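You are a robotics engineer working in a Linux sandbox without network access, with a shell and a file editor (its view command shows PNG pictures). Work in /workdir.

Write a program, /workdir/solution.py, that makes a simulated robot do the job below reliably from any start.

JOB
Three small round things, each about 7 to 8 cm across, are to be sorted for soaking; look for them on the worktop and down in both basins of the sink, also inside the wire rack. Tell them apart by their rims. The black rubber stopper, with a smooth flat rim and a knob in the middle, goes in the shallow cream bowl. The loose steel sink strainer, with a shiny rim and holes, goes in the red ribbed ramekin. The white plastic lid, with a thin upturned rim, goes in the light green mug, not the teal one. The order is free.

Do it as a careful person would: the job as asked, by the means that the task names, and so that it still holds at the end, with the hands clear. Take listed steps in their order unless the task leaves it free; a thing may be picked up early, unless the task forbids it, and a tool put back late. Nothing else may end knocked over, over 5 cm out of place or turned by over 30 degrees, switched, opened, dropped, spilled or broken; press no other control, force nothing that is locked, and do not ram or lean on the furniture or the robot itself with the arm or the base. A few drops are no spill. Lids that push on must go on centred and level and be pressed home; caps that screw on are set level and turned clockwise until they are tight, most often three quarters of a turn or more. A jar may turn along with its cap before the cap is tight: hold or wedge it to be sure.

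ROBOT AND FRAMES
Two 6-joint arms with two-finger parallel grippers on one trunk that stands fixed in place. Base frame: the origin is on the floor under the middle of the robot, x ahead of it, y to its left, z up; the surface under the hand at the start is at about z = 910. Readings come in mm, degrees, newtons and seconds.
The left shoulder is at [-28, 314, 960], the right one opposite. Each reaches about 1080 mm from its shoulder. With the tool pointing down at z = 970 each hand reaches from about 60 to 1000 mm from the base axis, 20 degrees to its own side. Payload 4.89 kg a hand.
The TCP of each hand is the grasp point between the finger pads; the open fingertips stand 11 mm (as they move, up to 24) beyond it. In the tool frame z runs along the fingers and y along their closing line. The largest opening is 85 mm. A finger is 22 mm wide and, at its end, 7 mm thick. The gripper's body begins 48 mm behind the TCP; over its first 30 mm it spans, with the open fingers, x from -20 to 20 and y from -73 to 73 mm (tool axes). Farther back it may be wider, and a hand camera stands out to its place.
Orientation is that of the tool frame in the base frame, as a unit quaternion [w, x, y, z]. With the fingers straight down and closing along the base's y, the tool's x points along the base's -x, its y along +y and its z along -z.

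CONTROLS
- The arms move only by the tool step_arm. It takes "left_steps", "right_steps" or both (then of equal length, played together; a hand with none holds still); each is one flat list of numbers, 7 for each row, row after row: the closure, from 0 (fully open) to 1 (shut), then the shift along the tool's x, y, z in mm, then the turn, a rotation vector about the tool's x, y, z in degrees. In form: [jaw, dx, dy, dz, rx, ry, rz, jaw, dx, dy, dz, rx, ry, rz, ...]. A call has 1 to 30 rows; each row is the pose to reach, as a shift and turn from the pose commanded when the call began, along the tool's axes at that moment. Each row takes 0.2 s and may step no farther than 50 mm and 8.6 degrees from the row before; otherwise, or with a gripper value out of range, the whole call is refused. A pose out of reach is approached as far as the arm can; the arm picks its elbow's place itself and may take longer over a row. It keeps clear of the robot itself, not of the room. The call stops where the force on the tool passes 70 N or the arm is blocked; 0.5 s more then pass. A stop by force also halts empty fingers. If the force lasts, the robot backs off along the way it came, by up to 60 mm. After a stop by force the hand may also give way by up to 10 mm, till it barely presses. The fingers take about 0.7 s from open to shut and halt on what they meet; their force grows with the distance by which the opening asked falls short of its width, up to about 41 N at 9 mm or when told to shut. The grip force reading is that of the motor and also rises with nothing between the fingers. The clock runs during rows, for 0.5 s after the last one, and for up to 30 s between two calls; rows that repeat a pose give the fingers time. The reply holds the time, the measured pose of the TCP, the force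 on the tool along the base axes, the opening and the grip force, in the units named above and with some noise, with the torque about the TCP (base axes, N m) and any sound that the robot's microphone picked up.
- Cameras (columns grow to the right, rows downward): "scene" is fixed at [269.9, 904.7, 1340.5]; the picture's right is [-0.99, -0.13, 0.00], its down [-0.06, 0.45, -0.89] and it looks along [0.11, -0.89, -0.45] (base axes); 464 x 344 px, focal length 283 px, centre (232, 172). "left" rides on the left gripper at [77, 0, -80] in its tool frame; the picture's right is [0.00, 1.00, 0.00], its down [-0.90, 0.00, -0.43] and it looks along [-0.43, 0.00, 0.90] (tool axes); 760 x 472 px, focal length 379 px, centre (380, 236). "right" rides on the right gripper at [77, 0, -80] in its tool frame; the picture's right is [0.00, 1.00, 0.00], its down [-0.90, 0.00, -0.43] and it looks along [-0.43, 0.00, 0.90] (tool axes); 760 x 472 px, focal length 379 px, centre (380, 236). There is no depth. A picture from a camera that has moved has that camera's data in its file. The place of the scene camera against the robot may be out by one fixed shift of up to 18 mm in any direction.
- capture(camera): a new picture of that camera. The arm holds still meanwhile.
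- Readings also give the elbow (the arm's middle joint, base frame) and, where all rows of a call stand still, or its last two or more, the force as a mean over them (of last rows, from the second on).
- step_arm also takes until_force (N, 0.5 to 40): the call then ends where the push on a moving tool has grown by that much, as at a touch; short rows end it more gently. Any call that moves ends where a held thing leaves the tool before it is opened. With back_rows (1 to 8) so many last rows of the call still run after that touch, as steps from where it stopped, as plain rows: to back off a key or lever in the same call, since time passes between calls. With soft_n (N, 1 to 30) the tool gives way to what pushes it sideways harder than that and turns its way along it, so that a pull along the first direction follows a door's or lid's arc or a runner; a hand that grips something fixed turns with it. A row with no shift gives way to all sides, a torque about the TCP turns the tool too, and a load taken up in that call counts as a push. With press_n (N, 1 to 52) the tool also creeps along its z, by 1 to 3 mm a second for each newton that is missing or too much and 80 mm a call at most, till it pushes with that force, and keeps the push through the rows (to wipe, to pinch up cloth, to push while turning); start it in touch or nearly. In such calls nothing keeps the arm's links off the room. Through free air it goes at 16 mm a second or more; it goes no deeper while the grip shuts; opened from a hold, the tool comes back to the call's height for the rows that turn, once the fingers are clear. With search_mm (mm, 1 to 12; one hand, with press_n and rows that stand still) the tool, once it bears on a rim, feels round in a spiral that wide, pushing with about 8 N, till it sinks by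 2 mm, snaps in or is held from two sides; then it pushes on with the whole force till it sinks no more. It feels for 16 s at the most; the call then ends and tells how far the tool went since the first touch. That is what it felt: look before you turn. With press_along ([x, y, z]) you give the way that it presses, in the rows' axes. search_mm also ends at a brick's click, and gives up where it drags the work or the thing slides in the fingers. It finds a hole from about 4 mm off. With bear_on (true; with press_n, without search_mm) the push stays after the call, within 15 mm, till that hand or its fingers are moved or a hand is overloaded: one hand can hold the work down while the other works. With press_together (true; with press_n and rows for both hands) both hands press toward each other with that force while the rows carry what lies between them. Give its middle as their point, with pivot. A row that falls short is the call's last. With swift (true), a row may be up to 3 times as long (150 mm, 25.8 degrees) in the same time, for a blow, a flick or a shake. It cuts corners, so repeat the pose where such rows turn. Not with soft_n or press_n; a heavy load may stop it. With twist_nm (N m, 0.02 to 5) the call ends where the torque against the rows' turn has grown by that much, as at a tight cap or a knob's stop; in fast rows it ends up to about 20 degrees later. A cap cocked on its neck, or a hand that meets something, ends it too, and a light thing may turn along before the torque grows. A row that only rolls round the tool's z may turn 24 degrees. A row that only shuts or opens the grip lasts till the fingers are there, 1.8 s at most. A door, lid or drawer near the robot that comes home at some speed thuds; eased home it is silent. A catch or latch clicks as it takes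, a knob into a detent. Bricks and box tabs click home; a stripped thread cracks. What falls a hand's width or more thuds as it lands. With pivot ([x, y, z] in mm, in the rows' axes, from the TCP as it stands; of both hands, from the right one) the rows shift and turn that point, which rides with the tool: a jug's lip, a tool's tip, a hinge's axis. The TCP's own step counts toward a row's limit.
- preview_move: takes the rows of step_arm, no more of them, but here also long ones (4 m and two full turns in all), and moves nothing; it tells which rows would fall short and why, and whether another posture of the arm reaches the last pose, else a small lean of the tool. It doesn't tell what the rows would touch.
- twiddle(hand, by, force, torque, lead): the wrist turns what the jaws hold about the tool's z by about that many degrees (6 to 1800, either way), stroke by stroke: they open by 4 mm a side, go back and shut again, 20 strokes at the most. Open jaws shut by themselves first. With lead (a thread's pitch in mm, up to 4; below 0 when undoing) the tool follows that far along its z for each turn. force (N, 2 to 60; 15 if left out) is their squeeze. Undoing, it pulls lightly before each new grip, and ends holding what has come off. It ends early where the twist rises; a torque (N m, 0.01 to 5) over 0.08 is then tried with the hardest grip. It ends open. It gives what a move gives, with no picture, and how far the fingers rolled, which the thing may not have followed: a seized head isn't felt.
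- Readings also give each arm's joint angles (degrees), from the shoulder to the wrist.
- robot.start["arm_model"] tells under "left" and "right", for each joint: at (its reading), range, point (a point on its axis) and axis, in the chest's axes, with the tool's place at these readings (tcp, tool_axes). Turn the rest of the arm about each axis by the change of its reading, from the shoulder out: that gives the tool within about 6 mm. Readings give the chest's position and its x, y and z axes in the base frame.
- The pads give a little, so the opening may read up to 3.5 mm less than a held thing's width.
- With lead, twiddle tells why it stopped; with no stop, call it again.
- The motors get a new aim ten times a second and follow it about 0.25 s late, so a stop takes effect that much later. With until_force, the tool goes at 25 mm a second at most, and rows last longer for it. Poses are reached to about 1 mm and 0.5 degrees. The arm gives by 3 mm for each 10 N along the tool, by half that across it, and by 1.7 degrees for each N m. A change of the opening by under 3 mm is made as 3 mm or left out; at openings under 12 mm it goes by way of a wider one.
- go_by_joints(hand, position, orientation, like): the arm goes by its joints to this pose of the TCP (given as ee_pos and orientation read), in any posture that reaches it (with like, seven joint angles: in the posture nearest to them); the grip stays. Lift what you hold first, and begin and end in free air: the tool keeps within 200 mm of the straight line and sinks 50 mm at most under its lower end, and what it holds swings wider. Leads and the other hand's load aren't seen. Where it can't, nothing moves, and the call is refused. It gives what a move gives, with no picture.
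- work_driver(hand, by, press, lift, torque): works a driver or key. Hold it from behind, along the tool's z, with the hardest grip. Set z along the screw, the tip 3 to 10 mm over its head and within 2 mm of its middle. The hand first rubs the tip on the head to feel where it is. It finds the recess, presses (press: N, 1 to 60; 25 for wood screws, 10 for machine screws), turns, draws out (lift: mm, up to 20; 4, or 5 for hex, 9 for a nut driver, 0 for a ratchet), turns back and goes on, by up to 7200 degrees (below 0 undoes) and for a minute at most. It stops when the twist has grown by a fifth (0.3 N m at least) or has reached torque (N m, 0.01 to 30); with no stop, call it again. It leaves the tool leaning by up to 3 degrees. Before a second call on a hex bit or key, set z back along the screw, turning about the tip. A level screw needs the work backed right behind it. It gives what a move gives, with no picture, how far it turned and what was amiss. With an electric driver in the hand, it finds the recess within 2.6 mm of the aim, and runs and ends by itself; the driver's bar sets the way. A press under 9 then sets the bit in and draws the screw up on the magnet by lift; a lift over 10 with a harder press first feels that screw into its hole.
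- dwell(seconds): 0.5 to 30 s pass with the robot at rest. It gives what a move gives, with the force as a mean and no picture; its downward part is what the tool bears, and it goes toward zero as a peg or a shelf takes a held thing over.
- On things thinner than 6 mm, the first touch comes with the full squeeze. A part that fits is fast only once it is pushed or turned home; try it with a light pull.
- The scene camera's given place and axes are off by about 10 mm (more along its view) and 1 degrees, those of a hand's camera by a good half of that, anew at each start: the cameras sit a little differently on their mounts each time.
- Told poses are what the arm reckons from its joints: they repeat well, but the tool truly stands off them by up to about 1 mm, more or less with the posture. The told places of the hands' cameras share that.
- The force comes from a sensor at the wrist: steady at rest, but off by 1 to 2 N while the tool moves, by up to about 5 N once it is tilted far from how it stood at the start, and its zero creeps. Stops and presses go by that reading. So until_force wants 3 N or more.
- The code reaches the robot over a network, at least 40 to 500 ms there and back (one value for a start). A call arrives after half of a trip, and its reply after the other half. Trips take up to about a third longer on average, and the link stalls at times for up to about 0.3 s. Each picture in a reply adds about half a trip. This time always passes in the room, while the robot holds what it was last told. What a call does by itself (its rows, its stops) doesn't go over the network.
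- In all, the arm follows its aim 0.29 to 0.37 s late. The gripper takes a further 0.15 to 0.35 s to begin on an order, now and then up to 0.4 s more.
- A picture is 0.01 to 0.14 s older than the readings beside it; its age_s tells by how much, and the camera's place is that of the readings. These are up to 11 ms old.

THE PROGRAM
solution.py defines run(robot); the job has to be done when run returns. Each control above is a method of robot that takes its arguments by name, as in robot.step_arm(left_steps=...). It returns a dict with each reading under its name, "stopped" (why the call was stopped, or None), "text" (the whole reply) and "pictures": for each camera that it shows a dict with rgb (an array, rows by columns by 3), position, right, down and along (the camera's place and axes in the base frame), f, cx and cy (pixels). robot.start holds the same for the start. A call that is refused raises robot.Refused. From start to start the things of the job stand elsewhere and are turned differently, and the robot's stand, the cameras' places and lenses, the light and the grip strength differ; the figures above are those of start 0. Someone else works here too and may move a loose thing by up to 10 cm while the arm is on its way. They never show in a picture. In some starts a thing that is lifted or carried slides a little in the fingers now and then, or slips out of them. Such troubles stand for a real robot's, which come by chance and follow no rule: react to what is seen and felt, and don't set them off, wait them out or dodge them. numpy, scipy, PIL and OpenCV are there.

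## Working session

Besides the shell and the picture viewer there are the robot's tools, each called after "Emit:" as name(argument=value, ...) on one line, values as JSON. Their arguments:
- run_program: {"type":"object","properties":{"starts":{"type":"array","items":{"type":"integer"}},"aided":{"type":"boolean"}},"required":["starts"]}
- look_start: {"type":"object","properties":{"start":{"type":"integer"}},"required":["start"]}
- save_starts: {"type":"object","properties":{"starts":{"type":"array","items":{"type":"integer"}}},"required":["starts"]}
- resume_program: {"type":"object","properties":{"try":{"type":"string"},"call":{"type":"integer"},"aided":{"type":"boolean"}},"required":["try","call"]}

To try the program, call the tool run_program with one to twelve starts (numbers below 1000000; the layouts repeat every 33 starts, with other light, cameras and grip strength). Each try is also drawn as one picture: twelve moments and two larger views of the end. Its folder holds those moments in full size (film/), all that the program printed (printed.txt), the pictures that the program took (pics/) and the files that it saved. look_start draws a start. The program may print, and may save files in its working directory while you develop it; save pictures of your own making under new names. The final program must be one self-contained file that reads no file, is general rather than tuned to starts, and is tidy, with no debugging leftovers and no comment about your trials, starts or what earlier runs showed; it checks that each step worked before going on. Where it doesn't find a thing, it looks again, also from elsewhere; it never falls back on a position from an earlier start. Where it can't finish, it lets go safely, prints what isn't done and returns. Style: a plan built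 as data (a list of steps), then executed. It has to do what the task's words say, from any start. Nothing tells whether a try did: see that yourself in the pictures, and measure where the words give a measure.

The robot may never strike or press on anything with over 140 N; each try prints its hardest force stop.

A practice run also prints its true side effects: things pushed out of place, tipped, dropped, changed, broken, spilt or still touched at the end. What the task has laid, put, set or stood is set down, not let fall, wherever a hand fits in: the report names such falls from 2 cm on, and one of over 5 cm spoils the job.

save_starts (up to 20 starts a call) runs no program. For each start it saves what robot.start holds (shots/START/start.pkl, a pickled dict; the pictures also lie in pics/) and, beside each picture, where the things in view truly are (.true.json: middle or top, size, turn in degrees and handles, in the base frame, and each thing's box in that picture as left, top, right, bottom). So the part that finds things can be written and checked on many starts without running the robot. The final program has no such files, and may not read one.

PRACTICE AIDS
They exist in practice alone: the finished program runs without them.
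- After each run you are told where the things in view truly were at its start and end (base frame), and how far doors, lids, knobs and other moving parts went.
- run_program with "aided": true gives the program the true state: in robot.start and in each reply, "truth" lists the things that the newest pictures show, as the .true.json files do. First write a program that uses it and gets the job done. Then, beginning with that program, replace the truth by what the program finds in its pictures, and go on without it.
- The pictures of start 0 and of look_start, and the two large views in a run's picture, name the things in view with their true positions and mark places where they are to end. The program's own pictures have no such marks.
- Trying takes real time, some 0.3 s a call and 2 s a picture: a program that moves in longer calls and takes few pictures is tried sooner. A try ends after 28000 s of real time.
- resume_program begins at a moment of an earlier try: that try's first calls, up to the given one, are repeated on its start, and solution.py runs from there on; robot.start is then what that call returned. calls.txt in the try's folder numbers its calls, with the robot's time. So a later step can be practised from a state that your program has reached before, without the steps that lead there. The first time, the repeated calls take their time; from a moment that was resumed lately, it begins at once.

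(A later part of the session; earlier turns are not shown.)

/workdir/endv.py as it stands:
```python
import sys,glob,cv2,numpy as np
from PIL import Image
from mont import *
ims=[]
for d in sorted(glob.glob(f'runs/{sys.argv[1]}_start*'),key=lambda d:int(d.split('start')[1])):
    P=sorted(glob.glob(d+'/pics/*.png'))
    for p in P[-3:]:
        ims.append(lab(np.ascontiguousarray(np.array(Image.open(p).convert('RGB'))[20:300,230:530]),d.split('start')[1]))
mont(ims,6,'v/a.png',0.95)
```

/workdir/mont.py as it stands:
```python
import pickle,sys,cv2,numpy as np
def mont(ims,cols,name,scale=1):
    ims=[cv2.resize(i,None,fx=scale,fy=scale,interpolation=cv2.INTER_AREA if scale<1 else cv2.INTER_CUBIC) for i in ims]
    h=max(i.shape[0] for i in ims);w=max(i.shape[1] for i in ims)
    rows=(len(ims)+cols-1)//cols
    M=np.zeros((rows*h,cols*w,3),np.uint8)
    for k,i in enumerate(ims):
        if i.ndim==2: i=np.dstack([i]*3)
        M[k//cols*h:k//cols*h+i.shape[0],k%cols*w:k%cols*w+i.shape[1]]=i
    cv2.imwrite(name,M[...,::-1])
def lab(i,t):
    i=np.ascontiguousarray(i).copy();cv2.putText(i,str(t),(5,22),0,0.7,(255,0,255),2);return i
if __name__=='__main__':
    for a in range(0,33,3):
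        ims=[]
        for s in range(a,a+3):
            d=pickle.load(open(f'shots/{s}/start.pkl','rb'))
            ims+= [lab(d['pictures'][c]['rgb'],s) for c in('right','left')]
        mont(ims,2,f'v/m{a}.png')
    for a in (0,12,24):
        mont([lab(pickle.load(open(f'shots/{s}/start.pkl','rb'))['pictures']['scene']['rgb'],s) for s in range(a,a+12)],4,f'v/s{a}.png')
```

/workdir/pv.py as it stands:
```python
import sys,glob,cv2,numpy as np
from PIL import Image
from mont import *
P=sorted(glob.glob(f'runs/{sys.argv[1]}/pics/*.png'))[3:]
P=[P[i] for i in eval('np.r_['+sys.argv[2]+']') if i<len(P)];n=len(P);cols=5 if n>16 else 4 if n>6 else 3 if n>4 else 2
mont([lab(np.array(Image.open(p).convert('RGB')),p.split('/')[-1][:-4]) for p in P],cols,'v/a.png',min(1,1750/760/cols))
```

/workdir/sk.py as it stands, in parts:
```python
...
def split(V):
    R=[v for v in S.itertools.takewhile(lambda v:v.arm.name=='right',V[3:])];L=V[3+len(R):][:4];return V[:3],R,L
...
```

Emit:
run_program(starts=[9024,9025,9026,9027,9028,9029,9030,9031,9032,9033,9034,9035])

```text
start 9024: the program ran to its end; ended at 396 s after 120 calls; force stops 0; side effects: none; picture: runs/056_start9024/film.png
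truly, at the start (base frame, mm): sink stopper middle [776.0, 430.0, 650.0], turned 92.0 degrees; cream bowl middle [825.0, -358.0, 932.0], turned 147.0 degrees; sink strainer middle [837.0, -27.0, 671.0], turned -90.0 degrees; ramekin middle [631.0, -560.0, 933.0], turned 77.0 degrees; plastic lid middle [573.0, -228.0, 915.0], turned -128.0 degrees; green mug middle [855.0, -609.0, 955.0], turned -131.0 degrees
truly, at the end (base frame, mm): sink stopper middle [825.0, -359.0, 929.0], turned -28.0 degrees; cream bowl middle [825.0, -358.0, 932.0], turned 147.0 degrees; sink strainer middle [631.0, -562.0, 951.0], turned -134.0 degrees; ramekin middle [631.0, -560.0, 933.0], turned 77.0 degrees; green mug middle [855.0, -609.0, 955.0], turned -131.0 degrees
truly, parts that move: dishwasher program dial turns from 0 (shut) to 240 (open) degrees: 0 at the start, 0 to 0 on the way, 0 at the end; tap lever turns from 0 (shut) to 30 (open) degrees: -0 at the start, -0 to -0 on the way, -0 at the end; temperature collar turns from 0 (shut) to 90 (open) degrees: -0 at the start, -0 to -0 on the way, -0 at the end; tap spout turns from 0 (shut) to 60 (open) degrees: 0 at the start, 0 to 0 on the way, 0 at the end; soap pump slides from 0 (shut) to 13 (open) mm: -0 at the start, -0 to -0 on the way, -0 at the end; grinding plate turns from 0 (shut) to 360 (open) degrees: 0 at the start, 0 to 0 on the way, 0 at the end; disposer button slides from 0 (shut) to 5 (open) mm: -0 at the start, -0 to -0 on the way, -0 at the end
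the fingers missed the plastic lid
the plastic lid is in the light green mug
the sink stopper is in the cream bowl
the sink strainer is in the red ramekin

start 9025: the program ran to its end; ended at 310 s after 99 calls; force stops 0; side effects: none; picture: runs/056_start9025/film.png
truly, at the start (base frame, mm): sink stopper middle [313.0, 964.0, 650.0], turned 33.0 degrees; cream bowl middle [826.0, 349.0, 932.0], turned 54.0 degrees; sink strainer middle [646.0, 609.0, 671.0], turned -45.0 degrees; ramekin middle [743.0, 92.0, 933.0], turned -54.0 degrees; plastic lid middle [624.0, 188.0, 915.0], turned -117.0 degrees; green mug middle [900.0, 46.0, 955.0], turned 68.0 degrees; tap spout middle [525.0, 932.0, 1233.0], turned to 0.0 degrees (shut 0.0, open 60.0)
truly, at the end (base frame, mm): sink stopper middle [827.0, 347.0, 929.0], turned -45.0 degrees; cream bowl middle [826.0, 349.0, 932.0], turned 54.0 degrees; sink strainer middle [739.0, 84.0, 950.0], turned -87.0 degrees; ramekin middle [743.0, 86.0, 933.0], turned -54.0 degrees; plastic lid middle [892.0, 31.0, 922.0], turned -132.0 degrees; green mug middle [900.0, 46.0, 955.0], turned 68.0 degrees
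truly, parts that move: tap spout turns from 0 (shut) to 60 (open) degrees: 0 at the start, 0 to 0 on the way, 0 at the end; tap lever turns from 0 (shut) to 30 (open) degrees: -0 at the start, -0 to -0 on the way, -0 at the end; temperature collar turns from 0 (shut) to 90 (open) degrees: -0 at the start, -0 to -0 on the way, -0 at the end; soap pump slides from 0 (shut) to 13 (open) mm: -0 at the start, -0 to -0 on the way, -0 at the end; grinding plate turns from 0 (shut) to 360 (open) degrees: 0 at the start, 0 to 0 on the way, 0 at the end
the fingers missed the plastic lid
the plastic lid is in the light green mug
the sink stopper is in the cream bowl
the sink strainer is in the red ramekin

start 9026: the program ran to its end; ended at 321 s after 96 calls; force stops 0; side effects: none; picture: runs/056_start9026/film.png
truly, at the start (base frame, mm): sink stopper middle [828.0, 832.0, 650.0], turned 75.0 degrees; cream bowl middle [700.0, 28.0, 932.0], turned -90.0 degrees; sink strainer middle [788.0, 223.0, 671.0], turned -90.0 degrees; ramekin middle [559.0, -181.0, 933.0], turned -75.0 degrees; plastic lid middle [481.0, 251.0, 915.0], turned -14.0 degrees; green mug middle [923.0, -149.0, 955.0], turned 11.0 degrees; dishwasher program dial middle [433.0, -215.0, 777.0], turned to 0.0 degrees (shut 0.0, open 240.0)
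truly, at the end (base frame, mm): sink stopper middle [703.0, 29.0, 929.0], turned 15.0 degrees; cream bowl middle [700.0, 28.0, 932.0], turned -90.0 degrees; sink strainer middle [560.0, -183.0, 951.0], turned -136.0 degrees; ramekin middle [559.0, -182.0, 933.0], turned -75.0 degrees; green mug middle [923.0, -149.0, 955.0], turned 11.0 degrees
truly, parts that move: dishwasher program dial turns from 0 (shut) to 240 (open) degrees: 0 at the start, 0 to 0 on the way, 0 at the end; tap lever turns from 0 (shut) to 30 (open) degrees: -0 at the start, -0 to -0 on the way, -0 at the end; tap spout turns from 0 (shut) to 60 (open) degrees: 0 at the start, 0 to 0 on the way, 0 at the end; soap pump slides from 0 (shut) to 13 (open) mm: -0 at the start, -0 to -0 on the way, -0 at the end; disposer button slides from 0 (shut) to 5 (open) mm: -0 at the start, -0 to -0 on the way, -0 at the end; grinding plate turns from 0 (shut) to 360 (open) degrees: 0 at the start, 0 to 0 on the way, 0 at the end; right sink cupboard door turns from 0 (shut) to 108 (open) degrees: 0 at the start, 0 to 0 on the way, 0 at the end
the plastic lid is in the light green mug
the sink stopper is in the cream bowl
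the sink strainer is in the red ramekin

start 9027: the program ran to its end; ended at 336 s after 104 calls; force stops 0; side effects: none; picture: runs/056_start9027/film.png
truly, at the start (base frame, mm): sink stopper middle [759.0, 399.0, 650.0], turned 0.0 degrees; cream bowl middle [600.0, -138.0, 932.0], turned -90.0 degrees; sink strainer middle [688.0, 23.0, 671.0], turned -90.0 degrees; ramekin middle [445.0, -338.0, 933.0], turned -103.0 degrees; plastic lid middle [463.0, -117.0, 915.0], turned -80.0 degrees; green mug middle [588.0, -325.0, 955.0], turned 116.0 degrees
truly, at the end (base frame, mm): sink stopper middle [600.0, -138.0, 929.0], turned -45.0 degrees; cream bowl middle [600.0, -138.0, 932.0], turned -90.0 degrees; sink strainer middle [442.0, -340.0, 951.0], turned -105.0 degrees; ramekin middle [445.0, -338.0, 933.0], turned -103.0 degrees; plastic lid middle [597.0, -340.0, 922.0], turned -115.0 degrees; green mug middle [588.0, -325.0, 955.0], turned 116.0 degrees
truly, parts that move: tap lever turns from 0 (shut) to 30 (open) degrees: -0 at the start, -0 to -0 on the way, -0 at the end; temperature collar turns from 0 (shut) to 90 (open) degrees: -0 at the start, -0 to -0 on the way, -0 at the end; tap spout turns from 0 (shut) to 60 (open) degrees: 0 at the start, 0 to 0 on the way, 0 at the end; disposer button slides from 0 (shut) to 5 (open) mm: -0 at the start, -0 to -0 on the way, -0 at the end; grinding plate turns from 0 (shut) to 360 (open) degrees: 0 at the start, 0 to 0 on the way, 0 at the end; right sink cupboard door turns from 0 (shut) to 108 (open) degrees: 0 at the start, 0 to 0 on the way, 0 at the end
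the plastic lid is in the light green mug
the sink stopper is in the cream bowl
the sink strainer is in the red ramekin

start 9028: the program ran to its end; ended at 446 s after 128 calls; force stops 0; side effects: none; picture: runs/056_start9028/film.png
truly, at the start (base frame, mm): sink stopper middle [815.0, 206.0, 650.0], turned 127.0 degrees; cream bowl middle [813.0, -425.0, 932.0], turned 149.0 degrees; sink strainer middle [787.0, -177.0, 671.0], turned -90.0 degrees; ramekin middle [583.0, -842.0, 933.0], turned -103.0 degrees; plastic lid middle [544.0, -582.0, 915.0], turned 144.0 degrees; green mug middle [766.0, -808.0, 955.0], turned 167.0 degrees
truly, at the end (base frame, mm): sink stopper middle [812.0, -425.0, 929.0], turned -58.0 degrees; cream bowl middle [813.0, -425.0, 932.0], turned 148.0 degrees; sink strainer middle [584.0, -844.0, 951.0], turned -121.0 degrees; ramekin middle [583.0, -842.0, 933.0], turned -102.0 degrees; green mug middle [766.0, -808.0, 955.0], turned 167.0 degrees
truly, parts that move: tap spout turns from 0 (shut) to 60 (open) degrees: 0 at the start, 0 to 0 on the way, 0 at the end; tap lever turns from 0 (shut) to 30 (open) degrees: -0 at the start, -0 to -0 on the way, -0 at the end; temperature collar turns from 0 (shut) to 90 (open) degrees: -0 at the start, -0 to -0 on the way, -0 at the end; grinding plate turns from 0 (shut) to 360 (open) degrees: 0 at the start, 0 to 0 on the way, 0 at the end; disposer button slides from 0 (shut) to 5 (open) mm: -0 at the start, -0 to -0 on the way, -0 at the end
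the sink stopper has turned over
the fingers missed the sink stopper
the plastic lid is in the light green mug
the sink stopper is in the cream bowl
the sink strainer is in the red ramekin

start 9029: the program ran to its end; ended at 311 s after 93 calls; force stops 0; side effects: none; picture: runs/056_start9029/film.png
truly, at the start (base frame, mm): sink stopper middle [831.0, 894.0, 650.0], turned -11.0 degrees; cream bowl middle [877.0, 14.0, 932.0], turned -10.0 degrees; sink strainer middle [788.0, 323.0, 671.0], turned -90.0 degrees; ramekin middle [460.0, -126.0, 933.0], turned -1.0 degrees; plastic lid middle [561.0, 181.0, 915.0], turned -154.0 degrees; green mug middle [605.0, -318.0, 955.0], turned -50.0 degrees
truly, at the end (base frame, mm): sink stopper middle [877.0, 13.0, 929.0], turned -74.0 degrees; cream bowl middle [877.0, 14.0, 932.0], turned -10.0 degrees; sink strainer middle [461.0, -128.0, 951.0], turned -135.0 degrees; ramekin middle [460.0, -126.0, 933.0], turned -1.0 degrees; plastic lid middle [593.0, -303.0, 922.0], turned 160.0 degrees; green mug middle [605.0, -318.0, 955.0], turned -50.0 degrees
truly, parts that move: dishwasher program dial turns from 0 (shut) to 240 (open) degrees: 0 at the start, 0 to 0 on the way, 0 at the end; tap lever turns from 0 (shut) to 30 (open) degrees: -0 at the start, -0 to -0 on the way, -0 at the end; temperature collar turns from 0 (shut) to 90 (open) degrees: -0 at the start, -0 to -0 on the way, -0 at the end; tap spout turns from 0 (shut) to 60 (open) degrees: 0 at the start, 0 to 0 on the way, 0 at the end; soap pump slides from 0 (shut) to 13 (open) mm: -0 at the start, -0 to -0 on the way, -0 at the end; grinding plate turns from 0 (shut) to 360 (open) degrees: 0 at the start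, 0 to 0 on the way, 0 at the end; disposer button slides from 0 (shut) to 5 (open) mm: -0 at the start, -0 to -0 on the way, -0 at the end
the plastic lid is in the light green mug
the sink stopper is in the cream bowl
the sink strainer is in the red ramekin

start 9030: the program ran to its end; ended at 381 s after 111 calls; force stops 0; side effects: none; picture: runs/056_start9030/film.png
truly, at the start (base frame, mm): sink stopper middle [900.0, 483.0, 650.0], turned 173.0 degrees; cream bowl middle [669.0, -273.0, 932.0], turned -86.0 degrees; sink strainer middle [787.0, -27.0, 671.0], turned -90.0 degrees; ramekin middle [604.0, -716.0, 933.0], turned -134.0 degrees; plastic lid middle [510.0, -347.0, 915.0], turned 122.0 degrees; green mug middle [699.0, -519.0, 955.0], turned -15.0 degrees
truly, at the end (base frame, mm): sink stopper middle [671.0, -275.0, 929.0], turned 102.0 degrees; cream bowl middle [669.0, -273.0, 932.0], turned -86.0 degrees; sink strainer middle [604.0, -719.0, 951.0], turned -91.0 degrees; ramekin middle [604.0, -716.0, 933.0], turned -134.0 degrees; green mug middle [699.0, -519.0, 955.0], turned -15.0 degrees
truly, parts that move: dishwasher program dial turns from 0 (shut) to 240 (open) degrees: 0 at the start, 0 to 0 on the way, 0 at the end; tap lever turns from 0 (shut) to 30 (open) degrees: -0 at the start, -0 to -0 on the way, -0 at the end; temperature collar turns from 0 (shut) to 90 (open) degrees: -0 at the start, -0 to -0 on the way, -0 at the end; tap spout turns from 0 (shut) to 60 (open) degrees: 0 at the start, 0 to 0 on the way, 0 at the end; soap pump slides from 0 (shut) to 13 (open) mm: -0 at the start, -0 to -0 on the way, -0 at the end; grinding plate turns from 0 (shut) to 360 (open) degrees: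 0 at the start, 0 to 0 on the way, 0 at the end; disposer button slides from 0 (shut) to 5 (open) mm: -0 at the start, -0 to -0 on the way, -0 at the end
the fingers missed the plastic lid
the plastic lid is in the light green mug
the sink stopper is in the cream bowl
the sink strainer is in the red ramekin

start 9031: the program ran to its end; ended at 424 s after 122 calls; force stops 0; side effects: none; picture: runs/056_start9031/film.png
truly, at the start (base frame, mm): sink stopper middle [749.0, 313.0, 650.0], turned -40.0 degrees; cream bowl middle [806.0, -389.0, 932.0], turned 80.0 degrees; sink strainer middle [787.0, -77.0, 671.0], turned -90.0 degrees; ramekin middle [491.0, -530.0, 933.0], turned -41.0 degrees; plastic lid middle [436.0, -18.0, 915.0], turned 19.0 degrees; green mug middle [745.0, -601.0, 955.0], turned -121.0 degrees
truly, at the end (base frame, mm): sink stopper middle [806.0, -388.0, 929.0], turned -77.0 degrees; cream bowl middle [806.0, -389.0, 932.0], turned 80.0 degrees; sink strainer middle [491.0, -531.0, 951.0], turned -93.0 degrees; ramekin middle [491.0, -530.0, 933.0], turned -41.0 degrees; green mug middle [745.0, -601.0, 955.0], turned -121.0 degrees
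truly, parts that move: tap lever turns from 0 (shut) to 30 (open) degrees: -0 at the start, -0 to -0 on the way, -0 at the end; temperature collar turns from 0 (shut) to 90 (open) degrees: -0 at the start, -0 to -0 on the way, -0 at the end; tap spout turns from 0 (shut) to 60 (open) degrees: 0 at the start, 0 to 0 on the way, 0 at the end; grinding plate turns from 0 (shut) to 360 (open) degrees: 0 at the start, 0 to 0 on the way, 0 at the end; left sink cupboard door turns from 0 (shut) to 108 (open) degrees: 0 at the start, 0 to 0 on the way, 0 at the end; disposer button slides from 0 (shut) to 5 (open) mm: -0 at the start, -0 to -0 on the way, -0 at the end; right sink cupboard door turns from 0 (shut) to 108 (open) degrees: 0 at the start, 0 to 0 on the way, 0 at the end
the fingers missed the sink stopper
the plastic lid is in the light green mug
the sink stopper is in the cream bowl
the sink strainer is in the red ramekin

start 9032: the program ran to its end; ended at 283 s after 90 calls; force stops 0; side effects: none; picture: runs/056_start9032/film.png
truly, at the start (base frame, mm): sink stopper middle [501.0, 358.0, 650.0], turned 51.0 degrees; cream bowl middle [550.0, -227.0, 932.0], turned -90.0 degrees; sink strainer middle [637.0, -27.0, 671.0], turned -90.0 degrees; ramekin middle [328.0, -473.0, 933.0], turned 101.0 degrees; plastic lid middle [340.0, -74.0, 915.0], turned -58.0 degrees; green mug middle [509.0, -434.0, 955.0], turned 111.0 degrees
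truly, at the end (base frame, mm): sink stopper middle [550.0, -227.0, 929.0], turned 10.0 degrees; cream bowl middle [550.0, -227.0, 932.0], turned -90.0 degrees; sink strainer middle [325.0, -473.0, 951.0], turned -146.0 degrees; ramekin middle [328.0, -474.0, 933.0], turned 101.0 degrees; plastic lid middle [516.0, -452.0, 922.0], turned -117.0 degrees; green mug middle [509.0, -434.0, 955.0], turned 111.0 degrees
truly, parts that move: tap lever turns from 0 (shut) to 30 (open) degrees: -0 at the start, -0 to -0 on the way, -0 at the end; temperature collar turns from 0 (shut) to 90 (open) degrees: -0 at the start, -0 to -0 on the way, -0 at the end; tap spout turns from 0 (shut) to 60 (open) degrees: 0 at the start, 0 to 0 on the way, 0 at the end; soap pump slides from 0 (shut) to 13 (open) mm: -0 at the start, -0 to -0 on the way, -0 at the end; grinding plate turns from 0 (shut) to 360 (open) degrees: 0 at the start, 0 to 0 on the way, 0 at the end
the plastic lid is in the light green mug
the sink stopper is in the cream bowl
the sink strainer is in the red ramekin

start 9033: the program ran to its end; ended at 353 s after 101 calls; force stops 0; side effects: none; picture: runs/056_start9033/film.png
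truly, at the start (base frame, mm): sink stopper middle [716.0, 624.0, 650.0], turned -163.0 degrees; cream bowl middle [748.0, -165.0, 932.0], turned -107.0 degrees; sink strainer middle [737.0, 73.0, 671.0], turned -90.0 degrees; ramekin middle [465.0, -616.0, 933.0], turned 142.0 degrees; plastic lid middle [418.0, -79.0, 915.0], turned 174.0 degrees; green mug middle [609.0, -413.0, 955.0], turned 128.0 degrees
truly, at the end (base frame, mm): sink stopper middle [748.0, -163.0, 929.0], turned 92.0 degrees; cream bowl middle [748.0, -165.0, 932.0], turned -107.0 degrees; sink strainer middle [465.0, -616.0, 951.0], turned 180.0 degrees; ramekin middle [465.0, -616.0, 933.0], turned 142.0 degrees; plastic lid middle [621.0, -428.0, 922.0], turned 128.0 degrees; green mug middle [609.0, -413.0, 955.0], turned 128.0 degrees
truly, parts that move: dishwasher program dial turns from 0 (shut) to 240 (open) degrees: 0 at the start, 0 to 0 on the way, 0 at the end; tap lever turns from 0 (shut) to 30 (open) degrees: -0 at the start, -0 to -0 on the way, -0 at the end; temperature collar turns from 0 (shut) to 90 (open) degrees: -0 at the start, -0 to -0 on the way, -0 at the end; tap spout turns from 0 (shut) to 60 (open) degrees: 0 at the start, 0 to 0 on the way, 0 at the end; grinding plate turns from 0 (shut) to 360 (open) degrees: 0 at the start, 0 to 0 on the way, 0 at the end; left sink cupboard door turns from 0 (shut) to 108 (open) degrees: 0 at the start, 0 to 0 on the way, 0 at the end; disposer button slides from 0 (shut) to 5 (open) mm: -0 at the start, -0 to -0 on the way, -0 at the end; right sink cupboard door turns from 0 (shut) to 108 (open) degrees: 0 at the start, 0 to 0 on the way, 0 at the end
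the plastic lid is in the light green mug
the sink stopper is in the cream bowl
the sink strainer is in the red ramekin

start 9034: the program ran to its end; ended at 357 s after 108 calls; force stops 0; side effects: none; picture: runs/056_start9034/film.png
truly, at the start (base frame, mm): sink stopper middle [503.0, 345.0, 650.0], turned -146.0 degrees; cream bowl middle [618.0, -318.0, 932.0], turned 41.0 degrees; sink strainer middle [637.0, -27.0, 671.0], turned -90.0 degrees; ramekin middle [324.0, -524.0, 933.0], turned -93.0 degrees; plastic lid middle [334.0, -137.0, 915.0], turned 86.0 degrees; green mug middle [613.0, -536.0, 955.0], turned -80.0 degrees
truly, at the end (base frame, mm): sink stopper middle [618.0, -318.0, 929.0], turned -179.0 degrees; cream bowl middle [618.0, -318.0, 932.0], turned 41.0 degrees; sink strainer middle [325.0, -527.0, 951.0], turned 180.0 degrees; ramekin middle [324.0, -525.0, 933.0], turned -93.0 degrees; plastic lid middle [610.0, -518.0, 922.0], turned 49.0 degrees; green mug middle [613.0, -536.0, 955.0], turned -80.0 degrees
truly, parts that move: disposer button slides from 0 (shut) to 5 (open) mm: -0 at the start, -0 to -0 on the way, -0 at the end; tap lever turns from 0 (shut) to 30 (open) degrees: -0 at the start, -0 to -0 on the way, -0 at the end; temperature collar turns from 0 (shut) to 90 (open) degrees: -0 at the start, -0 to -0 on the way, -0 at the end; tap spout turns from 0 (shut) to 60 (open) degrees: 0 at the start, 0 to 0 on the way, 0 at the end; grinding plate turns from 0 (shut) to 360 (open) degrees: 0 at the start, 0 to 0 on the way, 0 at the end
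the fingers missed the plastic lid
the plastic lid is in the light green mug
the sink stopper is in the cream bowl
the sink strainer is in the red ramekin

start 9035: the program ran to its end; ended at 359 s after 108 calls; force stops 0; side effects: none; picture: runs/056_start9035/film.png
truly, at the start (base frame, mm): sink stopper middle [640.0, 380.0, 650.0], turned 53.0 degrees; cream bowl middle [676.0, -235.0, 932.0], turned -27.0 degrees; sink strainer middle [687.0, 23.0, 671.0], turned -90.0 degrees; ramekin middle [337.0, -511.0, 933.0], turned 103.0 degrees; plastic lid middle [504.0, -447.0, 915.0], turned -134.0 degrees; green mug middle [666.0, -519.0, 955.0], turned -91.0 degrees; serving spoon middle [511.0, -5.0, 742.0], turned -128.0 degrees
truly, at the end (base frame, mm): sink stopper middle [676.0, -234.0, 929.0], turned 77.0 degrees; cream bowl middle [676.0, -235.0, 932.0], turned -28.0 degrees; sink strainer middle [338.0, -512.0, 951.0], turned -162.0 degrees; ramekin middle [338.0, -511.0, 933.0], turned 103.0 degrees; green mug middle [666.0, -519.0, 955.0], turned -91.0 degrees
truly, parts that move: tap lever turns from 0 (shut) to 30 (open) degrees: -0 at the start, -0 to -0 on the way, -0 at the end; temperature collar turns from 0 (shut) to 90 (open) degrees: -0 at the start, -0 to -0 on the way, -0 at the end; tap spout turns from 0 (shut) to 60 (open) degrees: 0 at the start, 0 to 0 on the way, 0 at the end; soap pump slides from 0 (shut) to 13 (open) mm: -0 at the start, -0 to -0 on the way, -0 at the end; grinding plate turns from 0 (shut) to 360 (open) degrees: 0 at the start, 0 to 0 on the way, 0 at the end
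the plastic lid is in the light green mug
the sink stopper is in the cream bowl
the sink strainer is in the red ramekin
```

```bash
cd /workdir && python3 endv.py 056 && cp v/a.png v/e.png; cat runs/056_start9028/calls.txt | awk '{printf "%s:%s:%s ", $1,$2,substr($4,1,1)}'; echo; ls runs/056_start9028/pics | grep png | tr '\n' ' '; python3 pv.py 056_start9028 14:34
```

```text
1:6.5:s 2:11.7:s 3:11.8:c 4:17.3:s 5:17.4:c 6:22.9:s 7:23.0:c 8:27.3:s 9:27.4:c 10:36.8:s 11:43.4:s 12:43.5:c 13:48.6:s 14:48.7:c 15:54.4:s 16:54.5:c 17:59.4:s 18:59.5:c 19:67.5:s 20:70.5:s 21:70.7:c 22:73.7:s 23:73.8:c 24:80.3:s 25:80.4:c 26:86.3:s 27:86.4:c 28:90.9:s 29:91.0:c 30:96.1:s 31:96.2:c 32:132.3:s 33:134.0:s 34:138.1:s 35:138.2:c 36:143.6:s 37:145.6:s 38:147.6:s 39:151.9:s 40:152.0:c 41:153.9:s 42:154.0:c 43:155.9:s 44:159.3:s 45:160.6:s 46:162.4:s 47:164.4:s 48:170.4:s 49:170.5:c 50:177.2:s 51:178.5:s 52:185.4:s 53:187.0:s 54:187.1:c 55:190.2:s 56:192.3:s 57:192.4:c 58:199.4:s 59:201.6:s 60:203.6:s 61:207.2:s 62:209.7:s 63:212.3:s 64:212.4:c 65:219.5:s 66:222.7:s 67:222.8:c 68:229.9:s 69:231.9:s 70:235.5:s 71:243.2:s 72:246.9:s 73:251.4:s 74:253.4:s 75:255.8:s 76:262.8:s 77:269.2:s 78:270.9:s 79:275.1:s 80:275.2:c 81:280.6:s 82:282.6:s 83:284.6:s 84:289.8:s 85:289.9:c 86:292.0:s 87:296.7:s 88:298.5:s 89:301.0:s 90:304.9:s 91:305.0:c 92:330.3:s 93:332.7:s 94:340.0:s 95:343.0:s 96:343.1:c 97:350.2:s 98:352.2:s 99:355.8:s 100:359.9:s 101:364.6:s 102:366.4:s 103:368.7:s 104:377.5:s 105:383.2:s 106:385.2:s 107:392.1:s 108:392.2:c 109:396.3:s 110:396.4:c 111:403.9:s 112:405.6:s 113:407.6:s 114:412.4:s 115:412.5:c 116:414.6:s 117:419.3:s 118:421.1:s 119:423.5:s 120:425.9:s 121:426.1:c 122:431.2:s 123:431.3:c 124:435.6:s 125:435.8:c 126:440.4:s 127:440.5:c 128:445.6:s 
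000_left.png 000_right.png 000_scene.png 005_right.png 008_right.png 011_right.png 013_right.png 018_left.png 021_left.png 024_left.png 027_left.png 031_left.png 034_left.png 037_left.png 040_left.png 042_left.png 045_left.png 050_right.png 057_right.png 059_right.png 068_right.png 074_left.png 077_left.png 086_left.png 089_left.png 105_right.png 111_right.png 118_right.png 124_left.png 139_right.png 141_right.png 146_right.png 153_right.png 155_right.png 157_right.png 160_right.png 
```

View /workdir/v/e.png

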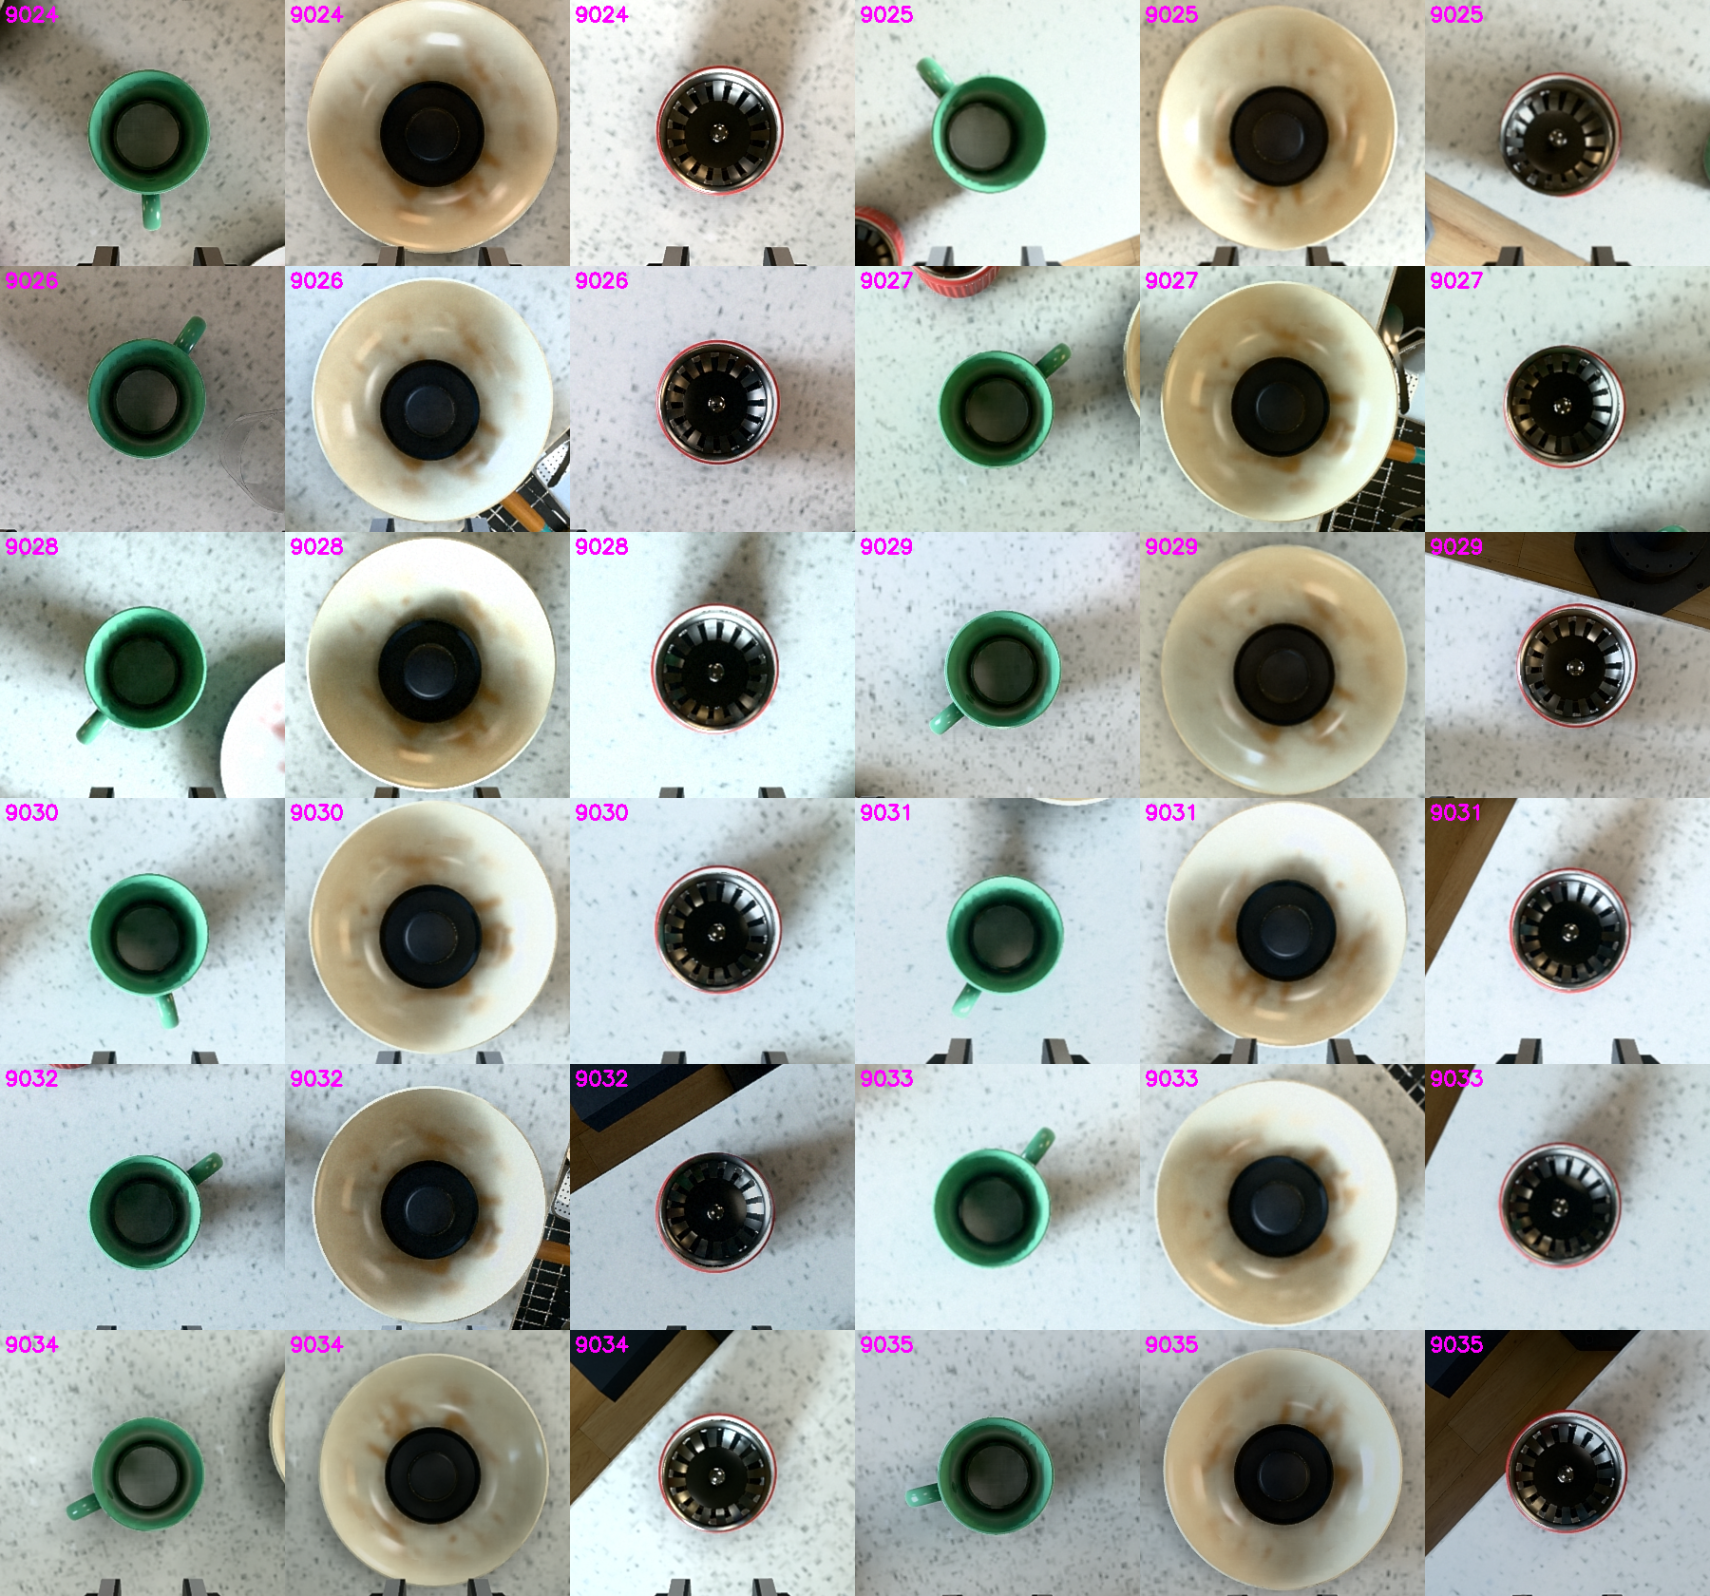

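View /workdir/v/a.png

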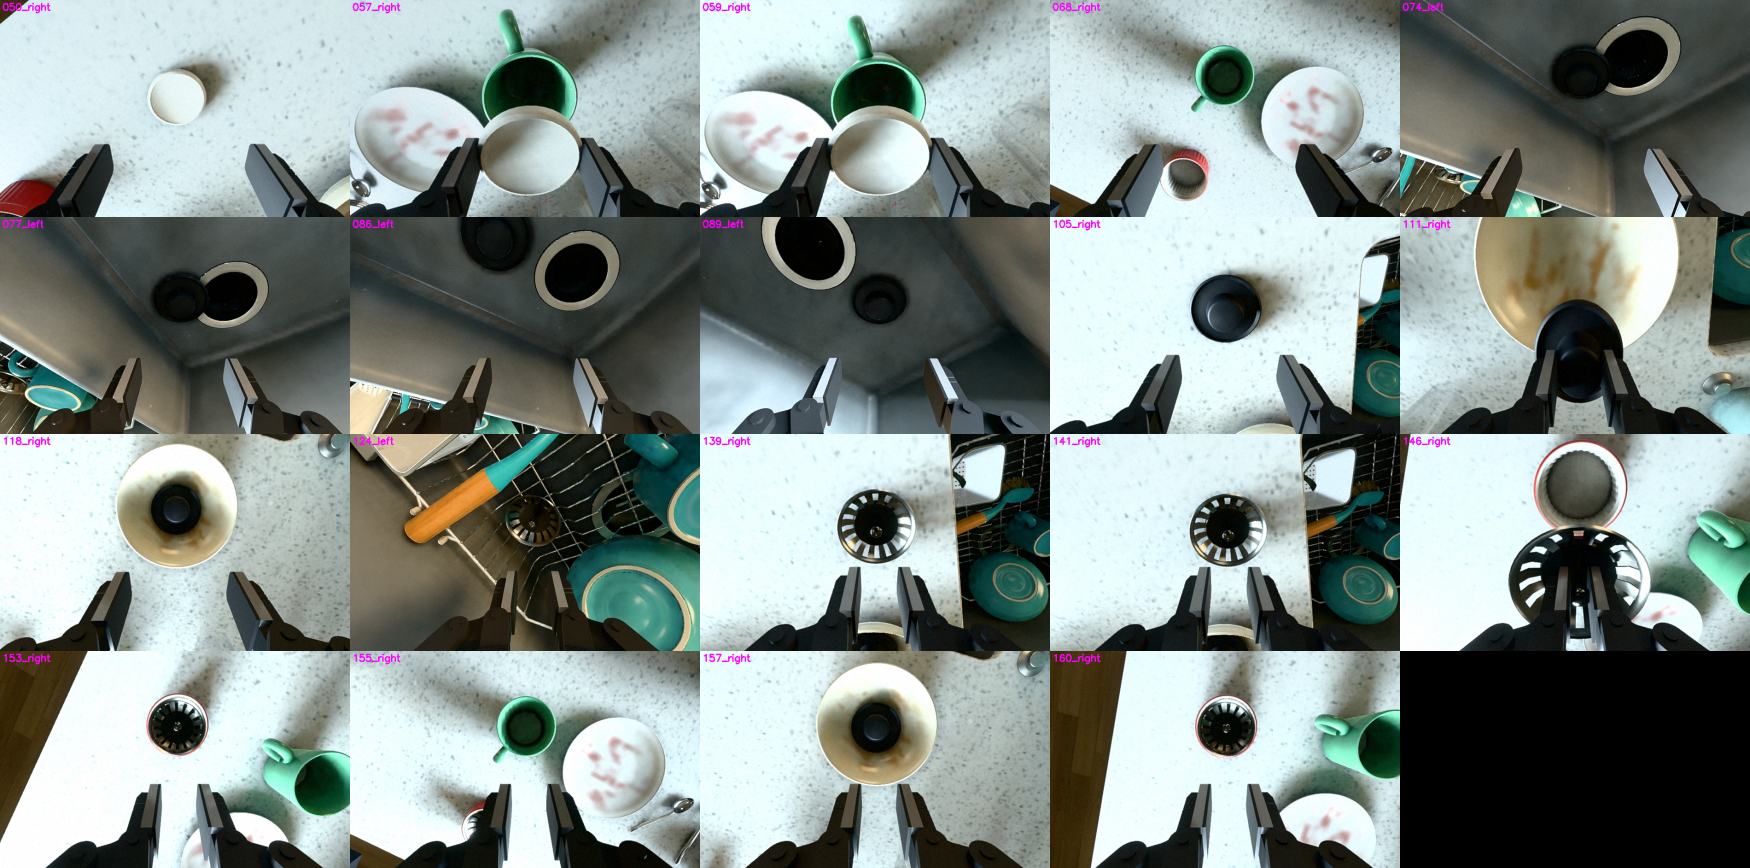

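```bash
cd /workdir && python3 - <<'EOF'
import glob,numpy as np,cv2
from PIL import Image
from mont import *
T=[]
for st,sl in (('9024',(14,17)),('9025',(14,17)),('9030',(14,17)),('9034',(14,17))):
    P=sorted(glob.glob(f'runs/056_start{st}/pics/*.png'))[3:]
    T+=[lab(np.array(Image.open(p).convert('RGB')),st+' '+p.split('/')[-1][:-4]) for p in P[14:18]]
P=sorted(glob.glob(f'runs/056_start9031/pics/*.png'))[3:]
T+=[lab(np.array(Image.open(p).convert('RGB')),'9031 '+p.split('/')[-1][:-4]) for p in P[17:25]]
mont(T,4,'v/a.png',0.55)
T=[]
for st in ('9028','9032','9027'):
    P=sorted(glob.glob(f'runs/056_start{st}/pics/*.png'))
    im=np.array(Image.open(P[-3]).convert('RGB'))[60:300,260:500]
    im=(255*(im/255.)**0.5).astype(np.uint8)
    T.append(lab(cv2.resize(im,None,fx=2,fy=2),st))
mont(T,3,'v/e.png',1)
EOF
```

```text
(no output)
```

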